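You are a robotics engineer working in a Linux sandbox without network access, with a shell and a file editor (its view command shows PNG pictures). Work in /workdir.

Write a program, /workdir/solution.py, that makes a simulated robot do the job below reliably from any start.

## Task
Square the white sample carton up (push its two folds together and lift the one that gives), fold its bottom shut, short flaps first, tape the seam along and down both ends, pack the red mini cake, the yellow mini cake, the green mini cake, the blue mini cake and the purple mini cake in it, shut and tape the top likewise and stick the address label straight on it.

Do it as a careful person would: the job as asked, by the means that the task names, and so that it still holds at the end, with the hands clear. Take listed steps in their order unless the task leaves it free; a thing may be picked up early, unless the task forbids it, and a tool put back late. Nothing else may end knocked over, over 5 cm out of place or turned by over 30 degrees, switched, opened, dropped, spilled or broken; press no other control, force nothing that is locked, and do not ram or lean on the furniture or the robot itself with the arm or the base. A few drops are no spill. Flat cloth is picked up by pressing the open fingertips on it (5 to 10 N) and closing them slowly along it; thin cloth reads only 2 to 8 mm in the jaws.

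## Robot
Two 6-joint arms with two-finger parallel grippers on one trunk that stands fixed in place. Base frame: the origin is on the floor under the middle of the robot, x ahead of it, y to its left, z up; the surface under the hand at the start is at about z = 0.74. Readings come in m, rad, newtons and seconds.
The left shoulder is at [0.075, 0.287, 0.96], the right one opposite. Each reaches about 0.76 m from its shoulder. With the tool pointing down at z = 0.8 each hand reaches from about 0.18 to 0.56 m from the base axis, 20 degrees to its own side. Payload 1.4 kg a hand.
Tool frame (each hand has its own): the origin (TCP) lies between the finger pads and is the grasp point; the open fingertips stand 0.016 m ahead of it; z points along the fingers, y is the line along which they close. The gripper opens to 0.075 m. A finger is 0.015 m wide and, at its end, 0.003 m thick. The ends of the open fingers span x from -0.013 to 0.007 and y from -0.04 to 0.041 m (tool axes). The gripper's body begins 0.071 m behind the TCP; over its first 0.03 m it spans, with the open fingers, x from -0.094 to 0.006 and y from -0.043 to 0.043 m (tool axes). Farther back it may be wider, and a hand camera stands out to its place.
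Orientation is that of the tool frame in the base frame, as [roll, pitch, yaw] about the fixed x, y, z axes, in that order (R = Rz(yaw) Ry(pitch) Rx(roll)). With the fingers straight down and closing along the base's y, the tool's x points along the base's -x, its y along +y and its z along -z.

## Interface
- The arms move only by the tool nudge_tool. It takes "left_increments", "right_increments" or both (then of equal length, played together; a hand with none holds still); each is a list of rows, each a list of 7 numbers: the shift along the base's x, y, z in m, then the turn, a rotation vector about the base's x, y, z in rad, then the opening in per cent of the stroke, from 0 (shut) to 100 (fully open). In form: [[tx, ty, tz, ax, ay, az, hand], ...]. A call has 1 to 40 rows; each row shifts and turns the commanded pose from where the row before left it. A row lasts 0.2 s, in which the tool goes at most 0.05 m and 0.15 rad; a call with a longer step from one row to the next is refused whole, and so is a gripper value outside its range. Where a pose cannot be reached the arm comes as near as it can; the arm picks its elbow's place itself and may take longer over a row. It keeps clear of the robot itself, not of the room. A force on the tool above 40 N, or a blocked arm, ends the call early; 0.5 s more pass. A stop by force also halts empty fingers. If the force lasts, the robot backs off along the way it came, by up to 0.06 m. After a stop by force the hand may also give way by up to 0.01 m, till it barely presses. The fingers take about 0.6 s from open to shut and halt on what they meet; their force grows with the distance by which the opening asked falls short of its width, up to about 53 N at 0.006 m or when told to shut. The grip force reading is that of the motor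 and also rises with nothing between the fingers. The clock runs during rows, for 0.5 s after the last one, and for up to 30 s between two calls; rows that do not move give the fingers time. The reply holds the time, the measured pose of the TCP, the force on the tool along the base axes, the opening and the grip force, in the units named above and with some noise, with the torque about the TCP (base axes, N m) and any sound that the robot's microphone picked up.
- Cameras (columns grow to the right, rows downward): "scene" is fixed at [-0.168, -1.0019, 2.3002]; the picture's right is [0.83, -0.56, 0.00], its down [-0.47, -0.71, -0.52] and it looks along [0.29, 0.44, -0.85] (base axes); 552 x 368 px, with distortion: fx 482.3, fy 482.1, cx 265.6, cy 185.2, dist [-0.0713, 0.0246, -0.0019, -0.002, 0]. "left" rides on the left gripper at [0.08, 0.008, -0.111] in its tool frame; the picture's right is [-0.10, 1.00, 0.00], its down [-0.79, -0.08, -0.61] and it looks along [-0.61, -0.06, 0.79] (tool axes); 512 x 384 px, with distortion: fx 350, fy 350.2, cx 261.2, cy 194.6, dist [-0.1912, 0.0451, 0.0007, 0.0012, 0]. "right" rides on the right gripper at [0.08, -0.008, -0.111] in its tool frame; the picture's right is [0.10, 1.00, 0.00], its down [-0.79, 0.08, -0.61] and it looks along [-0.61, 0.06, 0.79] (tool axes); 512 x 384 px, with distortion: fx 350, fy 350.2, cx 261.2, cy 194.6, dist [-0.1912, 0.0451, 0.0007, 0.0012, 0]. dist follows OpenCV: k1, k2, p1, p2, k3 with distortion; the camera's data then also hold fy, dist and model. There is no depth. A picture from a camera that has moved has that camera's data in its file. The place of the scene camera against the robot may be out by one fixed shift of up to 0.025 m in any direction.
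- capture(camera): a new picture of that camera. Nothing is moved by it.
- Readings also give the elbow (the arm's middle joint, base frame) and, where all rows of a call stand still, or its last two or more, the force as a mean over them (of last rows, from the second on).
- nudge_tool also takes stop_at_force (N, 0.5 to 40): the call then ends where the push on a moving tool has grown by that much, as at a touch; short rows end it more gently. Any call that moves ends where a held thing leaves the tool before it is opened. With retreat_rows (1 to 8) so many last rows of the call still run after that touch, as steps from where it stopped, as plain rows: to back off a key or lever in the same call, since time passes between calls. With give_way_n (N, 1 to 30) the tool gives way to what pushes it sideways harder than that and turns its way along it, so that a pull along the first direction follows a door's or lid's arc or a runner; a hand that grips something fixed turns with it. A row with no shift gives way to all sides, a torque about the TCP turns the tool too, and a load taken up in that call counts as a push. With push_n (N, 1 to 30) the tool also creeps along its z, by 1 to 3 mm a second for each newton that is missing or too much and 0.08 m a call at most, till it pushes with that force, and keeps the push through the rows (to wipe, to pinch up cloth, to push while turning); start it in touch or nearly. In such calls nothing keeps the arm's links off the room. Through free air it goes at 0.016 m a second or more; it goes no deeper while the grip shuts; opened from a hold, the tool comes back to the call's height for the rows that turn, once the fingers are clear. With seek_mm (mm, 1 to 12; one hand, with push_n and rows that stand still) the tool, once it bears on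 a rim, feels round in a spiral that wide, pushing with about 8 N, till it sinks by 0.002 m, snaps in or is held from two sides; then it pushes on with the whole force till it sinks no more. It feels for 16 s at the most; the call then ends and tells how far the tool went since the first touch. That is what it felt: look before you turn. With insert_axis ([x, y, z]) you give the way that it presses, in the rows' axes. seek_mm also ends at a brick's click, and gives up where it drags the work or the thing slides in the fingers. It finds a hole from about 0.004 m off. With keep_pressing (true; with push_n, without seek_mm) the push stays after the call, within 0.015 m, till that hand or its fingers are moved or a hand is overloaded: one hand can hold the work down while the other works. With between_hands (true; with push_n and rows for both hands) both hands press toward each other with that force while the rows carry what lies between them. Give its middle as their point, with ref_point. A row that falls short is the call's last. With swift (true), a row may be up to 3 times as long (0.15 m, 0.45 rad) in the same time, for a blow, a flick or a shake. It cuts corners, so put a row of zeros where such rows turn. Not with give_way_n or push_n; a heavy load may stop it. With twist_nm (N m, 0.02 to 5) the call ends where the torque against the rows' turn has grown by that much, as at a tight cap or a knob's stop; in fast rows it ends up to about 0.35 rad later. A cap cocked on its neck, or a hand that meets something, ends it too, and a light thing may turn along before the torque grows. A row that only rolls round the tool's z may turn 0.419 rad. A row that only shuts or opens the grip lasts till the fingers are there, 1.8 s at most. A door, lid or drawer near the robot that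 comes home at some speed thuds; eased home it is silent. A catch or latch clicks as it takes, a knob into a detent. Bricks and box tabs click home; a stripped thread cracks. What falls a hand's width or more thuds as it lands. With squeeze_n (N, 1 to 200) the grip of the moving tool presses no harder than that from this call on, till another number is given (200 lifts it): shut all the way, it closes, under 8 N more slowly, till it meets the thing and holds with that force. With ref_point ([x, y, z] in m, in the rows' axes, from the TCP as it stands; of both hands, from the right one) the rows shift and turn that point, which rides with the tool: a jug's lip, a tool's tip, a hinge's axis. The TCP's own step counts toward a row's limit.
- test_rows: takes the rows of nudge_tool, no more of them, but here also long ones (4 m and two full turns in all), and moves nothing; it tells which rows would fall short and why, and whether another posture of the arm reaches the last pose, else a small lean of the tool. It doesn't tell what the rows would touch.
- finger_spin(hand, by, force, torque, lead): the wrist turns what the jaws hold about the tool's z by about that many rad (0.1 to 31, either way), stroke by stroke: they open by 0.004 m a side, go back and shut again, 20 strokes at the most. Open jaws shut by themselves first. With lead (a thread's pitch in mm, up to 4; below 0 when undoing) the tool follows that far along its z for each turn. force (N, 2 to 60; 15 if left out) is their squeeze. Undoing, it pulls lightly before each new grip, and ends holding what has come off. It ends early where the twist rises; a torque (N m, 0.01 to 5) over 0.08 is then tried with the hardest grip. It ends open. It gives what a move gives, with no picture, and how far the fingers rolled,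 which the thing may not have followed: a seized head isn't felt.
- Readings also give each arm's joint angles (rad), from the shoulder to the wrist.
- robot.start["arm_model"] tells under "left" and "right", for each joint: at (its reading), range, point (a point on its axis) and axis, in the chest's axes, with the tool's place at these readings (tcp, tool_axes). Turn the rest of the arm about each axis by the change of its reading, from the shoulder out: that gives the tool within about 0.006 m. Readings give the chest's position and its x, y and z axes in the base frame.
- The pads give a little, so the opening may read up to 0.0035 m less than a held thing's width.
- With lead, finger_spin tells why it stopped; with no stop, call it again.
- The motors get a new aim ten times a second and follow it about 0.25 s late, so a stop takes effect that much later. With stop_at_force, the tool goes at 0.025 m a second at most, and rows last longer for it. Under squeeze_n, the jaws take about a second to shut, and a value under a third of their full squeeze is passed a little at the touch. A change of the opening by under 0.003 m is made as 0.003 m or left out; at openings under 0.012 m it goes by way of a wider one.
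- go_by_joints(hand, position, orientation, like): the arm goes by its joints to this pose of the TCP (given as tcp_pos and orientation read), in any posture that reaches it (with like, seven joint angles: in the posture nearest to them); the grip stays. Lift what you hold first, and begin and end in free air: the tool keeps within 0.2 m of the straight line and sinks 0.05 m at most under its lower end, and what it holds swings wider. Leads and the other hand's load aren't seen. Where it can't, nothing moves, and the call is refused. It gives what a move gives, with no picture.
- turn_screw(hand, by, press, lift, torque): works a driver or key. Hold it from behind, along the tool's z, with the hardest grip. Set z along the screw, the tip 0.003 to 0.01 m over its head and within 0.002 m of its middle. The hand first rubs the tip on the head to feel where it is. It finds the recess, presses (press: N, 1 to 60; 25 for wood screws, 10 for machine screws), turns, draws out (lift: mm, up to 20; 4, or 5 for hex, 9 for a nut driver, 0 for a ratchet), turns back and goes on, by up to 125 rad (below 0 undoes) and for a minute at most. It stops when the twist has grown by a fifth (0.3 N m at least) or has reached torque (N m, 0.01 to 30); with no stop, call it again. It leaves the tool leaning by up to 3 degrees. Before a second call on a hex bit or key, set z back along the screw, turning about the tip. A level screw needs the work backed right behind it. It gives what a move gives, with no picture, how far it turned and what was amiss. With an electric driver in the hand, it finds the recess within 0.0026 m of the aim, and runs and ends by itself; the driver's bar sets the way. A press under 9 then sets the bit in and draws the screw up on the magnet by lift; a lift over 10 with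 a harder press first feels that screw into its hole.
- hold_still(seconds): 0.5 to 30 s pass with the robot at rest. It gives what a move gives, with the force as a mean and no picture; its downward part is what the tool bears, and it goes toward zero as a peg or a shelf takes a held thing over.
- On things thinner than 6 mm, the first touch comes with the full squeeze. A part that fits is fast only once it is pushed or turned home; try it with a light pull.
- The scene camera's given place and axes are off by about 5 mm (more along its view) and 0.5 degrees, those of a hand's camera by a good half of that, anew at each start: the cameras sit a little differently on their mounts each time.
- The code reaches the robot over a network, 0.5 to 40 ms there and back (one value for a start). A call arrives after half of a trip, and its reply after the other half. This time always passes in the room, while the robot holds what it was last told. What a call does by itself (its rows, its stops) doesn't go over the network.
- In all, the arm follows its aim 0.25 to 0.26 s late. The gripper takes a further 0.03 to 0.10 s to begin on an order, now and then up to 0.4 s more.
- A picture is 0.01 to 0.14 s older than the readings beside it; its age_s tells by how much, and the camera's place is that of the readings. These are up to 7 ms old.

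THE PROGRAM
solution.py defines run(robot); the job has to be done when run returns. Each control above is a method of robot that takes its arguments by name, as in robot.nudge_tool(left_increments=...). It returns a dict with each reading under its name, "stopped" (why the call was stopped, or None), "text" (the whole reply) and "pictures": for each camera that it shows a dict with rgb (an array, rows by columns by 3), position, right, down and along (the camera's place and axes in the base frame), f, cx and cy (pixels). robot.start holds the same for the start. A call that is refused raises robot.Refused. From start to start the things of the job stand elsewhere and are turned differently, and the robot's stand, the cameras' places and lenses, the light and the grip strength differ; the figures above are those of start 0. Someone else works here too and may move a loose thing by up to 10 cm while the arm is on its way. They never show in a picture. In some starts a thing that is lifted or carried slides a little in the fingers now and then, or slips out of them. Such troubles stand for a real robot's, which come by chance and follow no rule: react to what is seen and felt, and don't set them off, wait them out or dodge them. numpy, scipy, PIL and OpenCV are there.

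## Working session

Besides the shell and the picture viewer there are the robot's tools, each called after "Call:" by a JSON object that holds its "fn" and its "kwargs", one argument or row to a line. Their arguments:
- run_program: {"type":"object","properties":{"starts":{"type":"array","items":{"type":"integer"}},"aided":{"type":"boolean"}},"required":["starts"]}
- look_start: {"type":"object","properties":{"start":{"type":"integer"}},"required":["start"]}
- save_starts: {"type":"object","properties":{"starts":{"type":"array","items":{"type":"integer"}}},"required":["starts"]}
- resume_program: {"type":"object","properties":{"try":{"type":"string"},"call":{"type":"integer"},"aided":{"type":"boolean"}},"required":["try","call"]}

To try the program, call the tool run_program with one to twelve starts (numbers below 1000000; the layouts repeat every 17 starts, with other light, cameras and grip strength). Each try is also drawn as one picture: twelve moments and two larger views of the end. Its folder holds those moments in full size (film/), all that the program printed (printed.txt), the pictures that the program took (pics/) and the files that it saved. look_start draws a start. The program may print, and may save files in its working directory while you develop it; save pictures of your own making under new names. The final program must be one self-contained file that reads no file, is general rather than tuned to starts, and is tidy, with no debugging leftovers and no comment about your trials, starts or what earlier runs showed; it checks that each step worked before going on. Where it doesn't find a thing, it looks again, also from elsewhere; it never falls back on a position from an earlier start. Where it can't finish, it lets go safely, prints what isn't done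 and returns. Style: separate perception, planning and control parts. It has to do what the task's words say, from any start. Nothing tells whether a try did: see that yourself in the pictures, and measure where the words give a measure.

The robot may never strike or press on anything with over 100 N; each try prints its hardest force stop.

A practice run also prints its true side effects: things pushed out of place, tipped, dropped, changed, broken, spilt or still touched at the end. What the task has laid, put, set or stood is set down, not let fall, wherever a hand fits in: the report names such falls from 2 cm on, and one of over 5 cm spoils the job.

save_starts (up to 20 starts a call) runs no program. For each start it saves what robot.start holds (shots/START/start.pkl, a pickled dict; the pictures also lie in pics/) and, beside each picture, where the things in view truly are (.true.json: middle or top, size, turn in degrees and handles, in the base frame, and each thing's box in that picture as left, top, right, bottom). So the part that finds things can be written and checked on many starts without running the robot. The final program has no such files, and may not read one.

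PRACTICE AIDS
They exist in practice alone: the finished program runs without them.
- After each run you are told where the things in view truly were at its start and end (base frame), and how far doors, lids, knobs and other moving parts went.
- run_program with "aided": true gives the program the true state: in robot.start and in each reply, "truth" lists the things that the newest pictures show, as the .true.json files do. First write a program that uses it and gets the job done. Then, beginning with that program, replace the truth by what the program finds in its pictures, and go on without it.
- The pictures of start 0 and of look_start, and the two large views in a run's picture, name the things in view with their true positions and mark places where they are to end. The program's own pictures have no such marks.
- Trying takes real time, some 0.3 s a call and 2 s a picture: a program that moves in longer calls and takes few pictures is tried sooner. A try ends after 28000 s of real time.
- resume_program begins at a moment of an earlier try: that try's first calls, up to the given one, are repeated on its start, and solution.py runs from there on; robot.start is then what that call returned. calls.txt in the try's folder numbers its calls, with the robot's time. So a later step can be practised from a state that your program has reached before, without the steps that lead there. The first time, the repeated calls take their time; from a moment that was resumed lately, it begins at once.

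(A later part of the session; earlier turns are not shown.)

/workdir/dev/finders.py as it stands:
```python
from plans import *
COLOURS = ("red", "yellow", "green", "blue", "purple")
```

```bash
cd /workdir && wc -l dev/*.py
```

```text
   185 dev/control.py
     9 dev/crop.py
    15 dev/dbg.py
    98 dev/drive.py
    68 dev/dry.py
    16 dev/ed.py
     2 dev/finders.py
   229 dev/geometry.py
   435 dev/job.py
    55 dev/lab.py
    46 dev/lab2.py
    28 dev/layouts.py
    14 dev/mont.py
    87 dev/mover.py
   138 dev/planning.py
   325 dev/plans.py
    24 dev/rec.py
   124 dev/search.py
     7 dev/stub.py
    17 dev/survey.py
   157 dev/things.py
    21 dev/trace.py
   212 dev/views.py
  2312 total
```

```bash
cd /workdir/dev && cat job.py
```

```text
from finders import *


# =====================================================================================
# Control: the steps of the job
# =====================================================================================
NONE = np.zeros((0, 4))
CAKE_SPOTS = ((-0.085, 0.042), (-0.085, -0.042), (-0.035, 0), (0.015, 0.042), (0.015, -0.042))
SIGHT = {"left": unit(vec(0.25, -0.6, -0.75)), "right": unit(vec(0.4, 0.3, -0.85))}


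def confirm(condition, otherwise):
    if not condition:
        raise Failure(otherwise)


class Job:
    def __init__(self, robot):
        self.arms = Mover(robot)
        self.things = self.arms.things
        self.gun_home = self.gun_grip = self.gun_rest = None

    @property
    def carton(self):
        return self.things["carton"]

    # ---- looking -------------------------------------------------------------------
    def pictures(self, cameras):
        self.arms.rest()
        return [self.arms.look(camera) for camera in cameras]

    def view_from(self, hands, target, distance=0.42):
        poses = {hand: plan_view(self.arms, hand, target, SIGHT[hand], distance) for hand in hands}
        try:
            self.arms.travel(poses, STROKE)
        except Failure:
            for hand in hands:
                self.arms.travel({hand: plan_view(self.arms, hand, target, SIGHT[hand], distance)}, STROKE)

    def see_carton(self, expected=None, hands=tuple(SIDE)):
        """Measure the carton anew; the given hands are free to move for a good view."""
        self.things["carton"] = expected = expected or self.carton
        self.view_from(hands, expected.T[:3, 3])
        self.things["carton"] = find_carton(self.pictures(("scene", *SIDE)), expected, self.arms)
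        return self.carton

    def survey(self):
        views = survey(self.arms)
        self.arms.adopt(calibrate(views)[0])
        self.things.update(find_things(views, self.arms.look("scene")))

    # ---- small motions -------------------------------------------------------------
    def move(self, paths, **options):
        stop = self.arms.follow(paths, **options)
        confirm(not stop, "an arm was stopped: %s" % stop)

    def go(self, hand, *path, **options):
        self.move({hand: path}, **options)

    def arrive(self, hand, T, **options):
        self.go(hand, T, **options)
        self.arms.settle({hand: T})

    def pinch(self, paths):
        """Hands come by the first pose of their paths to the second, and take a flap there."""
        arms, poses = self.arms, {hand: path[1] for hand, path in paths.items()}
        arms.travel({hand: path[0] for hand, path in paths.items()}, PINCH_OPENING)
        self.move({hand: [T] for hand, T in poses.items()}, speed=0.08)
        arms.settle(poses, 0.003, 2)
        self.move({hand: [Step(arms.aimed(hand), opening=0)] for hand in poses}, rest=3)
        for hand in poses:
            confirm(0.0012 < arms.width(hand) < 0.009, "the %s hand has missed the flap" % hand)

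    # ---- loose things --------------------------------------------------------------
    def pick_cake(self, hand, name, tilt):
        """Take a cake with the given tilt of the tool; returns the tool's pose in the cake's frame."""
        arms, grips = self.arms, cake_grips([CAKE_TILTS[tilt]], CAKE_YAWS)
        for _ in range(3):
            expected = self.things[name]
            swing = np.abs(arms.model[hand].rough_joints(expected.T @ grips) - arms.posture(hand)).max(1)
            grip = best(grips, cake_merits(arms, hand, name, expected.T)[tilt], "take the %s cake" % name, 0.15, -0.005 * swing)
            arms.travel({hand: raised(expected.T @ grip, 0.06)}, CAKE_OPENING)
            cake = self.things[name] = find_cake(self.pictures([hand]), name, expected)
            if norm(cake.T[:3, 3] - expected.T[:3, 3]) < 0.012:
                break
        self.go(hand, raised(cake.T @ grip, 0.04), raised(cake.T @ grip, 0.002), speed=0.08)
        arms.settle({hand: cake.T @ grip})
        arms.grip(hand, 0, 8, squeeze_n=3)
        confirm(0.044 < arms.width(hand) < 0.06, "the %s cake is not in the hand" % name)
        grip = inv(cake.T) @ arms.where(hand)
        arms.take(hand, carried(inv(grip), Cake.BALLS))
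        del self.things[name]
        self.go(hand, raised(arms.aimed(hand), 0.07), speed=0.1)
        return grip

    def set_cake_down(self, hand, T, rise, opening):
        arms = self.arms
        arms.travel({hand: raised(T, rise)})
        self.arrive(hand, raised(T, min(rise, 0.08) - 0.02), speed=0.1)
        offset = arms.aimed(hand)[:3, 3] - raised(T, min(rise, 0.08) - 0.02)[:3, 3]
        self.go(hand, shifted(T, offset * vec(1, 1, 0) + 0.003 * EZ), speed=0.06)
        arms.settle({hand: T}, tries=1)
        arms.let_go(hand, opening)
        self.go(hand, raised(arms.aimed(hand), rise), speed=0.1)
        arms.grip(hand, opening, 1, squeeze_n=200)

    def move_cake(self, name, zone, hands, to_right=False):
        """Carry a cake to a free spot clear of the zone's points; with to_right, one that the right hand reaches."""
        arms, cake = self.arms, self.things[name]
        others = [other for other in self.things if other not in (name, "table")]
        spots = [on_table((x, y)) for x in np.arange(0.22, 0.62, 0.025) for y in np.arange(-0.1, 0.34, 0.025)]
        spots = [T for T in spots if self.things["bench"].inside(T[:3, 3]) > 0.05 and Cake(T).distance(zone).min() > 0.02
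                 and clearance(arms, raised(T, 0.02)[None, :3, 3], others) > Cake.RADIUS + 0.022]
        spots.sort(key=lambda T: norm(T[:2, 3] - (0.33, -0.1)) + 0.3 * norm(T[:3, 3] - cake.T[:3, 3]))
        taking, found = {hand: cake_merits(arms, hand, name, cake.T).max(1) for hand in hands}, (-9,)
        for T in spots:
            for hand in hands:
                setting = cake_merits(arms, hand, name, T)
                merits = np.minimum(np.minimum(taking[hand], setting.max(1)), 0.15) - 0.0002 * np.abs(CAKE_TILTS)
                merit = min(merits.max(), cake_merits(arms, "right", name, T)[2:].max() if to_right else 9)
                if merit > found[0]:
                    found = (merit, hand, merits.argmax(), T, setting[merits.argmax()].argmax())
            if found[0] > 0.08:
                break
        require(found[0], "move the %s cake" % name)
        _, hand, tilt, T, yaw = found
        arms.travel({OTHER[hand]: PARK[OTHER[hand]]})
        self.pick_cake(hand, name, tilt)
        self.set_cake_down(hand, T @ cake_grips([CAKE_TILTS[tilt]], CAKE_YAWS)[yaw], 0.07, CAKE_OPENING)
        self.things[name] = Cake(T)

    def take_gun(self, grip, lift):
        arms = self.arms
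        for _ in range(3):
            expected = self.things["gun"]
            self.view_from(["right"], tf(expected.T, Gun.MIDDLE), 0.36)
            gun = self.things["gun"] = find_gun(self.pictures(["right"]), expected)
            if separation(gun, expected) < 0.03:
                break
        require(gun_merits(arms, gun, grip[None])[0], "take the tape gun")
        arms.travel({"right": raised(gun.T @ grip, 0.06)}, 0.05)
        self.arrive("right", gun.T @ grip, speed=0.08)
        arms.grip("right", 0, 5, squeeze_n=200)
        confirm(0.017 < arms.width("right") < 0.027, "the tape gun is not in the hand")
        self.gun_home, self.gun_rest, self.gun_grip = self.gun_home or gun, gun, grip
        arms.take("right", carried(inv(grip), Gun.BALLS), Gun.MASS, tf(inv(grip), Gun.CENTRE))
        del self.things["gun"]
        self.go("right", raised(gun.T @ grip, lift), speed=0.05)

    def put_gun_down(self, place):
        arms, T = self.arms, place.T @ self.gun_grip
        self.go("right", raised(T, 0.015), speed=0.08, turn=0.4)
        self.go("right", Step(T, -2 * EZ, inv(self.gun_grip)[:3, 3] / 2), speed=0.04)
        self.things["gun"], self.gun_grip = place, None
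        arms.let_go("right", 0.05)
        self.go("right", raised(T, 0.06))

    def move_gun(self, places, liking, taping=False):
        grip, place = plan_gun_move(self.arms, self.things["gun"], places, liking, taping)
        self.take_gun(grip, 0.03)
        self.arms.travel({"right": raised(place.T @ grip, 0.03)}, speed=0.1, turn=0.4)
        self.put_gun_down(place)

    def stage_gun(self):
        """Lay the gun so that the hand can take it for taping."""
        if gun_merits(self.arms, self.things["gun"], TAPING_GRIP[None])[0] < 0.03:
            places = gun_places((22, 28, 34, 40))
            self.move_gun(places, [-separation(place, self.gun_home or self.things["gun"]) for place in places], True)

    def return_gun(self):
        if self.gun_home and separation(self.things["gun"], self.gun_home) > 0.02:
            self.move_gun([self.gun_home], [0])

    # ---- the carton's place and shape ----------------------------------------------
    def drag(self, goal, spots, force):
        """Slide the carton to a pose with fingertips that press on it."""
        arms, carton = self.arms, self.carton
        paths, merit = plan_drag(arms, carton, goal, spots)
        if merit < 0:
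            paths, merit = plan_drag(arms, carton, between(carton.T, goal, 0.6), {"right": np.mean(list(spots.values()), 0)})
        require(merit, "drag the carton")
        arms.travel({hand: raised(path[0], 0.04) for hand, path in paths.items()}, 0)
        self.move({hand: [raised(path[0], 0.004), Step(path[0], -force * EZ)] for hand, path in paths.items()}, speed=0.06)
        pulls = {hand: 0.3 * force * unit(tf(path[-1], TIP) - tf(path[0], TIP) + 1e-9) - force * EZ for hand, path in paths.items()}
        arms.track([{hand: [Step(path[k], pulls[hand])] for hand, path in paths.items()} for k in (1, 2, 3)], np.eye(3)[:2], speed=0.06)
        ends = {hand: arms.where(hand) for hand in paths}
        self.move({hand: [T, raised(T, 0.04)] for hand, T in ends.items()}, speed=0.1)
        self.see_carton(carton.moved_to(goal if len(paths) == 2 else between(carton.T, goal, 0.6)))

    def make_room(self):
        """Bring the flat carton to where it can be squared, and the loose things out of its way."""
        arms = self.arms
        for _ in range(4):
            flat = self.carton
            there = plan_squaring_site(arms, flat)
            way = [flat.moved_to(between(flat.T, there.T, part)).points() for part in (0.33, 0.66)]
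            hands = [arms.spheres(hand, poses, 0) for hand, poses in squaring_poses(there).items()]
            hands = [centres.reshape(-1, 3) - np.tile(radii, len(centres))[:, None] * EZ for centres, radii in hands]
            stands = [Carton(standing_site(arms, yaw) @ pose(TOP * EZ)).points() for yaw in (WORKING_YAW, TAPING_YAW, TURNING_YAW)]
            zone = np.concatenate([squaring_sweep(there)] + way * (separation(there, flat) > 0.001) + hands + stands)
            for name in COLOURS:
                if self.things[name].distance(zone).min() < 0.012:
                    self.move_cake(name, zone, SIDE)
            if clearance(arms, zone, ["gun"]) < 0.012:
                places = [place for place in gun_places((0, 12, 24, 30, 36)) if min(block.distance(zone).min() for block in place.blocks()) > 0.02]
                self.move_gun(places, [0.2 * (gun_merits(arms, place, TAPING_GRIP[None])[0] > 0.06) - separation(place, self.things["gun"])
                                       for place in places])
            if separation(there, flat) < 0.001:
                return
            self.drag(there.T, {"left": (-0.1, 0.004, 0), "right": (0.08, 0.006, 0)}, 4)
        raise Failure("the flat carton does not come to its place")

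    def lead_fold(self, flat, *stages):
        """Lead the right fold along its arc through stages (angle, force), against the left fingertip on the other fold."""
        left, steps = fold_tool("left", flat, -0.125, 0), []
        for angle, force in stages:
            T = on_arc(flat, angle)
            push = force * unit(tf(left, TIP) - tf(T, TIP))
            steps.append((Step(left, -push * vec(1, 1, 0) - 2 * EZ), Step(T, push)))
        self.move(dict(zip(SIDE, zip(*steps))), speed=0.05)
        radius = norm(tf(self.arms.where("right"), TIP) - tf(on_table(*footing(flat)), (LENGTH / 2, 0, 0)))
        confirm(radius > 0.145, "the fingertip has slipped off the fold")

    def buckle(self, flat, height):
        """Push the flat carton's folds together and lift the right one."""
        arms, u = self.arms, heading(footing(flat)[1])
        down = {"left": fold_tool("left", flat, -0.135, 0), "right": fold_tool("right", flat, 0.309, 0)}
        arms.travel({hand: raised(T, 0.05) for hand, T in down.items()}, 0)
        self.move({hand: [raised(T, 0.008)] for hand, T in down.items()}, speed=0.08)
        arms.settle({hand: raised(T, 0.008) for hand, T in down.items()}, 0.003, 1)
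        self.move({hand: [Step(raised(arms.aimed(hand), -0.008), -3 * EZ)] for hand in SIDE}, speed=0.04, rest=1)
        height += tf(arms.where("right"), TIP)[2] - TABLE_Z
        self.go("right", raised(down["right"], height))
        arms.settle({"right": fold_tool("right", flat, 0.301, height)}, 0.0007, 4)
        left, right = fold_tool("left", flat, -0.125, 0), shifted(arms.aimed("right"), -0.009 * u)
        for force, lift in ((3, 0), (12, 0), (25, 0), (25, 0.007), (25, 0.02)):
            self.move({"left": [Step(left, force * u - 2 * EZ)], "right": [Step(raised(right, lift), -force * u)]}, speed=0.03)
        self.lead_fold(flat, (15, 25), (25, 22), (35, 17))
        span = norm(tf(arms.where("right"), TIP) - tf(arms.where("left"), TIP))
        confirm(span < 0.389, "the carton has not opened")

    def meet_fold(self, flat, angle):
        """Set the fingertips on both folds of a carton that stands partly open."""
        arms, u = self.arms, heading(footing(flat)[1])
        left, right = fold_tool("left", flat, -0.137, 0), on_arc(flat, angle)
        outward = unit(heading(footing(flat)[1]) * np.cos(angle * DEG / 2) + EZ * np.sin(angle * DEG / 2))
        arms.travel({"left": raised(shifted(left, -0.01 * u), 0.04), "right": shifted(right, 0.04 * outward)}, 0)
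        self.move({"left": [raised(left, 0.006), Step(left, -2 * EZ)], "right": [shifted(right, 0.016 * outward)]}, speed=0.06)
        arms.settle({"right": shifted(right, 0.016 * outward)}, 0.001)
        self.lead_fold(flat, (angle, 3), (angle, np.interp(angle, (20, 60, 90), (20, 9, 6))))

    def lean_over(self, flat, angle, seconds):
        """Lead the walls from their angle over to the other side and keep them there, so that they spring back square."""
        press = unit(-EZ - 0.22 * heading(footing(flat)[1]))
        self.lead_fold(flat, *[stage for stage in ((45, 13), (55, 10), (65, 8), (78, 6)) if stage[0] > angle], (max(angle, 90), 6))
        self.move({"left": [fold_tool("left", flat, -0.16, 0.04), fold_tool("left", flat, -0.24, 0.12)],
                   "right": [Step(on_arc(flat, 94), 8 * press), Step(on_arc(flat, 98), 11 * press)]})
        self.go("right", *[Step(on_arc(flat, angle), 10 * press) for angle in (108, 116, 124, 132, 137)], speed=0.05)
        self.arms.rest(seconds)
        self.go("right", *[Step(on_arc(flat, angle), 2 * press) for angle in (125, 112, 100)], raised(on_arc(flat, 94), 0.008),
                raised(on_arc(flat, 94), 0.05), speed=0.06)
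        self.see_carton(lying_carton(*footing(flat), 0, flat.flaps))

    def square(self):
        for seconds in (6, 10, 20):
            angle = 90 - self.carton.shear / DEG
            if angle < 12:
                self.buckle(self.carton, 0.007)
            else:
                self.meet_fold(self.carton, angle)
            self.lean_over(self.carton, angle, seconds)
            if self.carton.shear < 4 * DEG:
                break
        confirm(abs(self.carton.shear) < 12 * DEG, "the carton is not square")

    def stand_up(self, foot):
        arms, carton = self.arms, self.carton
        meet, path, merit, standing = plan_stand_up(arms, carton, standing_site(arms, WORKING_YAW), foot)
        require(merit, "stand the carton up")
        arms.travel({"right": drawn_back(meet, FLAP_ENTRY)}, 0.05)
        self.arrive("right", meet, speed=0.06)
        self.go("right", Step(between(meet, path[0], 0.5), opening=0.02), Step(path[0], opening=0), rest=3, speed=0.05)
        confirm(0.0012 < arms.width("right") < 0.009, "the right hand has missed the flap")
        self.go("right", *[raised(T, -0.004 * (k >= 4)) for k, T in enumerate(path)][1:], speed=0.06, rest=1)
        arms.grip("right", 0.05)
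        self.go("right", drawn_back(path[-1], 0.06), speed=0.08)
        self.see_carton(standing.folded({FAR_FLAP: -10 * DEG}))

    def lay_down(self):
        arms = self.arms
        site = standing_site(arms, TURNING_YAW)
        goal = pose((*site[:2, 3], self.carton.T[2, 3]), site[:3, :3])
        for _ in range(3):
            if separation(self.carton, self.carton.moved_to(goal)) > 0.03:
                self.drag(goal, {"left": (-0.07, 0.0, TOP + 0.002), "right": (0.07, 0.0, TOP + 0.002)}, 3)
        paths, merit, lying_down = plan_lay_down(arms, self.carton)
        require(merit, "lay the carton down")
        inward = {hand: side * self.carton.T[:3, 0] for hand, side in SIDE.items()}
        arms.travel({hand: shifted(path[0], -0.035 * inward[hand]) for hand, path in paths.items()}, 0)
        near = {hand: shifted(path[0], -0.008 * inward[hand]) for hand, path in paths.items()}
        self.move({hand: [T] for hand, T in near.items()}, speed=0.05)
        arms.settle(near, 0.002)
        for hand in SIDE:
            arms.bias[hand] = arms.aimed(hand)[:3, 3] - near[hand][:3, 3]
        arms.track([{hand: [Step(path[k], 5 * inward[hand] + 0.5 * (0 < k < 4) * EZ)] for hand, path in paths.items()} for k in range(5)],
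                   self.carton.T[:3, 1:3].T, speed=0.05)
        self.move({hand: [path[-1], shifted(path[-1], -0.035 * inward[hand])] for hand, path in paths.items()}, speed=0.05)
        self.see_carton(lying_down.other_end())

    # ---- flaps ---------------------------------------------------------------------
    def spread(self):
        arms = self.arms
        paths, spread = plan_spread(arms, self.carton, standing_site(arms, TAPING_YAW), -46 * DEG)
        self.pinch(paths)
        self.move({hand: [Step(T, -EZ) for T in path[2:5]] for hand, path in paths.items()}, speed=0.06)
        arms.rest(4)
        self.move({hand: [path[3], Step(path[3], opening=PINCH_OPENING)] for hand, path in paths.items()}, speed=0.08)
        self.move({hand: [path[5]] for hand, path in paths.items()})
        self.see_carton(spread)

    def fold(self, hand, key, last, seconds):
        """Bend a flap to the last angle (degrees) and keep it there till the crease has set."""
        arms, carton = self.arms, self.carton
        pinched, steps, merit = plan_fold(arms, hand, carton, key, last)
        require(merit, "fold a flap")
        arms.travel({OTHER[hand]: PARK[OTHER[hand]]})
        self.pinch({hand: pinched})
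        self.go(hand, *[Step(T, -2.5 * EZ) for T in pinched[2:]], speed=0.07)
        for step in steps:
            arms.track([{hand: [step]}], EZ[None], speed=0.07)
        arms.track([{hand: steps[-1:]}], EZ[None])
        arms.rest(seconds)
        self.go(hand, Step(steps[-2].T), Step(raised(steps[2].T, 0.01)), Step(raised(steps[2].T, 0.06)), speed=0.08)
        self.see_carton(Carton(carton.T, {**carton.flaps, key: 0.76 * (last - 12) * DEG}))

    def fold_short_flaps(self):
        for key in (RIGHT_FLAP, LEFT_FLAP):
            self.fold("right", key, 125, 12)

    def fold_long_flaps(self):
        """Leaves the left hand holding both flaps down."""
        arms = self.arms
        self.fold("left", FAR_FLAP, 90, 12)
        self.fold("left", NEAR_FLAP, 90, 12)
        carton = self.carton
        hold = plan_press(arms, "left", carton, [(-0.075, 0)], STROKE, alone=False)
        arms.travel({"left": raised(hold, 0.065)}, STROKE)
        self.go("left", raised(hold, 0.04), Step(raised(hold, 0.025), -3 * EZ), Step(hold, -10 * EZ), Step(hold, -16 * EZ), speed=0.04)
        carton = self.see_carton(carton.folded({key: PI / 2 for key in LONG_FLAPS + SHORT_FLAPS}), ["right"])
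        confirm(min(carton.flaps[key] for key in LONG_FLAPS) > 80 * DEG, "the long flaps are not down")

    # ---- tape ----------------------------------------------------------------------
    def tape(self):
        arms, carton = self.arms, self.carton
        R = carton.T[:3, :3]
        raises, merit = plan_taping(arms, carton, TAPING_GRIP)
        require(merit, "tape the seam")
        self.take_gun(TAPING_GRIP, 0.06)
        grip = self.gun_grip
        roller = inv(grip)[:3, 3]

        def step(x, z, raise_by, fx=0.0, fz=0.0):
            return Step(gun_upright(carton, x, z, raise_by) @ grip, R @ vec(fx, 0, fz), roller)

        def run(steps):
            for s in steps:
                pressing = R.T @ s.wrench[:3]
                arms.track([{"right": [s]}], R.T[np.abs(pressing) < 1.2], speed=0.05)

        steps = [step(x, z, raise_by, fx, fz) for (x, z, _, _, fx, fz), raise_by in zip(TAPE_PATH, raises)]
        cuts = [step(-WALL_RUN, TAPE_PATH[-1][1], raise_by, 3.5, 0) for raise_by in (42, 50, 56, 62)]
        beside = arms.spheres("right", [s.T for s in steps[HAND_OVER:] + cuts])
        hold = plan_press(arms, "left", carton, [(x, 0.066) for x in np.arange(-0.1, -0.01, 0.02)], 0, beside, "hold the carton")
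        arms.travel({"right": steps[0].T}, speed=0.15, turn=0.5)
        run(steps[:HAND_OVER + 1])
        self.go("left", arms.aimed("left"), raised(arms.aimed("left"), 0.035))
        arms.travel({"left": raised(hold, 0.03)}, 0)
        self.go("left", hold, Step(hold, -16 * EZ), speed=0.06)
        run(steps[HAND_OVER + 1:])
        for cut in cuts:
            run([cut])
            if "snap" in str(arms.reading.get("heard")):
                break
        run([step(-WALL_RUN - 0.03, TAPE_PATH[-1][1] + 0.005, 45), step(-WALL_RUN - 0.03, TOP + 0.04, 55)])
        self.go("left", hold, raised(hold, 0.03))
        arms.travel({"left": PARK["left"]})
        arms.travel({"right": raised(self.gun_rest.T @ grip, 0.06)}, speed=0.15, turn=0.5)
        self.put_gun_down(self.gun_rest)
        self.see_carton()

    # ---- cakes and label -----------------------------------------------------------
    def pack(self, name):
        arms, spot = self.arms, CAKE_SPOTS[COLOURS.index(name)]
        poses, setting = plan_packing(arms, name, self.carton, spot)
        if np.minimum(setting, cake_merits(arms, "right", name, self.things[name].T).max(1)).max() < min(0.03, setting.max() - 0.01):
            self.move_cake(name, self.carton.points(), ["left"], True)
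        arms.travel({"left": PARK["left"]})
        tilt = best(range(len(poses)), np.minimum(setting, cake_merits(arms, "right", name, self.things[name].T).max(1)),
                    "pack the %s cake" % name, 0.1, -0.0002 * np.abs(CAKE_TILTS))
        self.pick_cake("right", name, tilt)
        self.set_cake_down("right", poses[tilt], 0.2, 0.066)
        self.things[name] = Cake(self.carton.T @ pose((*spot, CARD / 2 - SHORT_HEIGHT / 2)))

    def stick_label(self):
        arms, carton = self.arms, self.carton
        arms.travel({"right": PARK["right"]})
        self.view_from(["left"], self.things["feeder"].T[:3, 3], 0.33)
        label = (self.things.update(feeder=find_feeder(self.pictures(["left"]), self.things["feeder"])) or self.things["feeder"]).T
        way = np.array([label, shifted(label, -0.04 * label[:3, 0]), label_on(carton, 0, 0.012, 12), label_on(carton, 0.07, 0.07, 20)])
        grip = best(LABEL_GRIPS, arms.merits("left", way[:, None] @ LABEL_GRIPS, 0.035, ("feeder", "carton"), ends=0).min(0), "take the label",
                    0.15, -0.001 * np.arange(len(LABEL_GRIPS)))
        arms.travel({"left": way[1] @ grip}, 0.035)
        self.arrive("left", label @ grip, speed=0.04)
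        arms.grip("left", 0, 5)
        self.go("left", *[shifted(label @ grip, rise * EZ - back * label[:3, 0]) for rise, back in ((0.015, 0.005), (0.05, 0.03))], speed=0.025)
        self.go("left", shifted(label @ grip, 0.14 * EZ - 0.06 * label[:3, 0]), speed=0.06)
        arms.take("left", carried(inv(grip), balls((-0.03, 0, -0.015), (0.03, 0, -0.055), 0.04, 2)))
        arms.travel({"left": label_on(carton, 0, 0.1) @ grip}, speed=0.12, turn=0.4)
        self.arrive("left", label_on(carton, 0, 0.075, 5) @ grip, speed=0.05)
        offset = (arms.aimed("left") - label_on(carton, 0, 0.075, 5) @ grip)[:3, 3]
        self.go("left", *[shifted(label_on(carton, 0, height, pitch) @ grip, offset) for height, pitch in ((0.04, 15), (0.012, 12))], speed=0.03)
        arms.take("left", NONE)
        dab = plan_press(arms, "right", carton, [(0.015, 0)], alone=False)
        arms.travel({"right": raised(dab, 0.05)}, 0)
        self.go("right", dab, Step(dab, -8 * EZ), speed=0.05)
        arms.grip("left", 0.014)
        self.go("left", label_on(carton, 0.05, 0.012, 12) @ grip, speed=0.02)
        self.go("left", label_on(carton, 0.07, 0.07, 20) @ grip)
        self.go("right", dab, raised(dab, 0.05))
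        arms.travel({"left": PARK["left"]})
        for x in (0.028, -0.015, -0.055):
            dab = plan_press(arms, "right", carton, [(x, 0)], 0.04)
            arms.travel({"right": raised(dab, 0.04)}, 0.04)
            self.go("right", dab, Step(dab, -7 * EZ), dab, raised(dab, 0.04), speed=0.06)
        self.see_carton()
```

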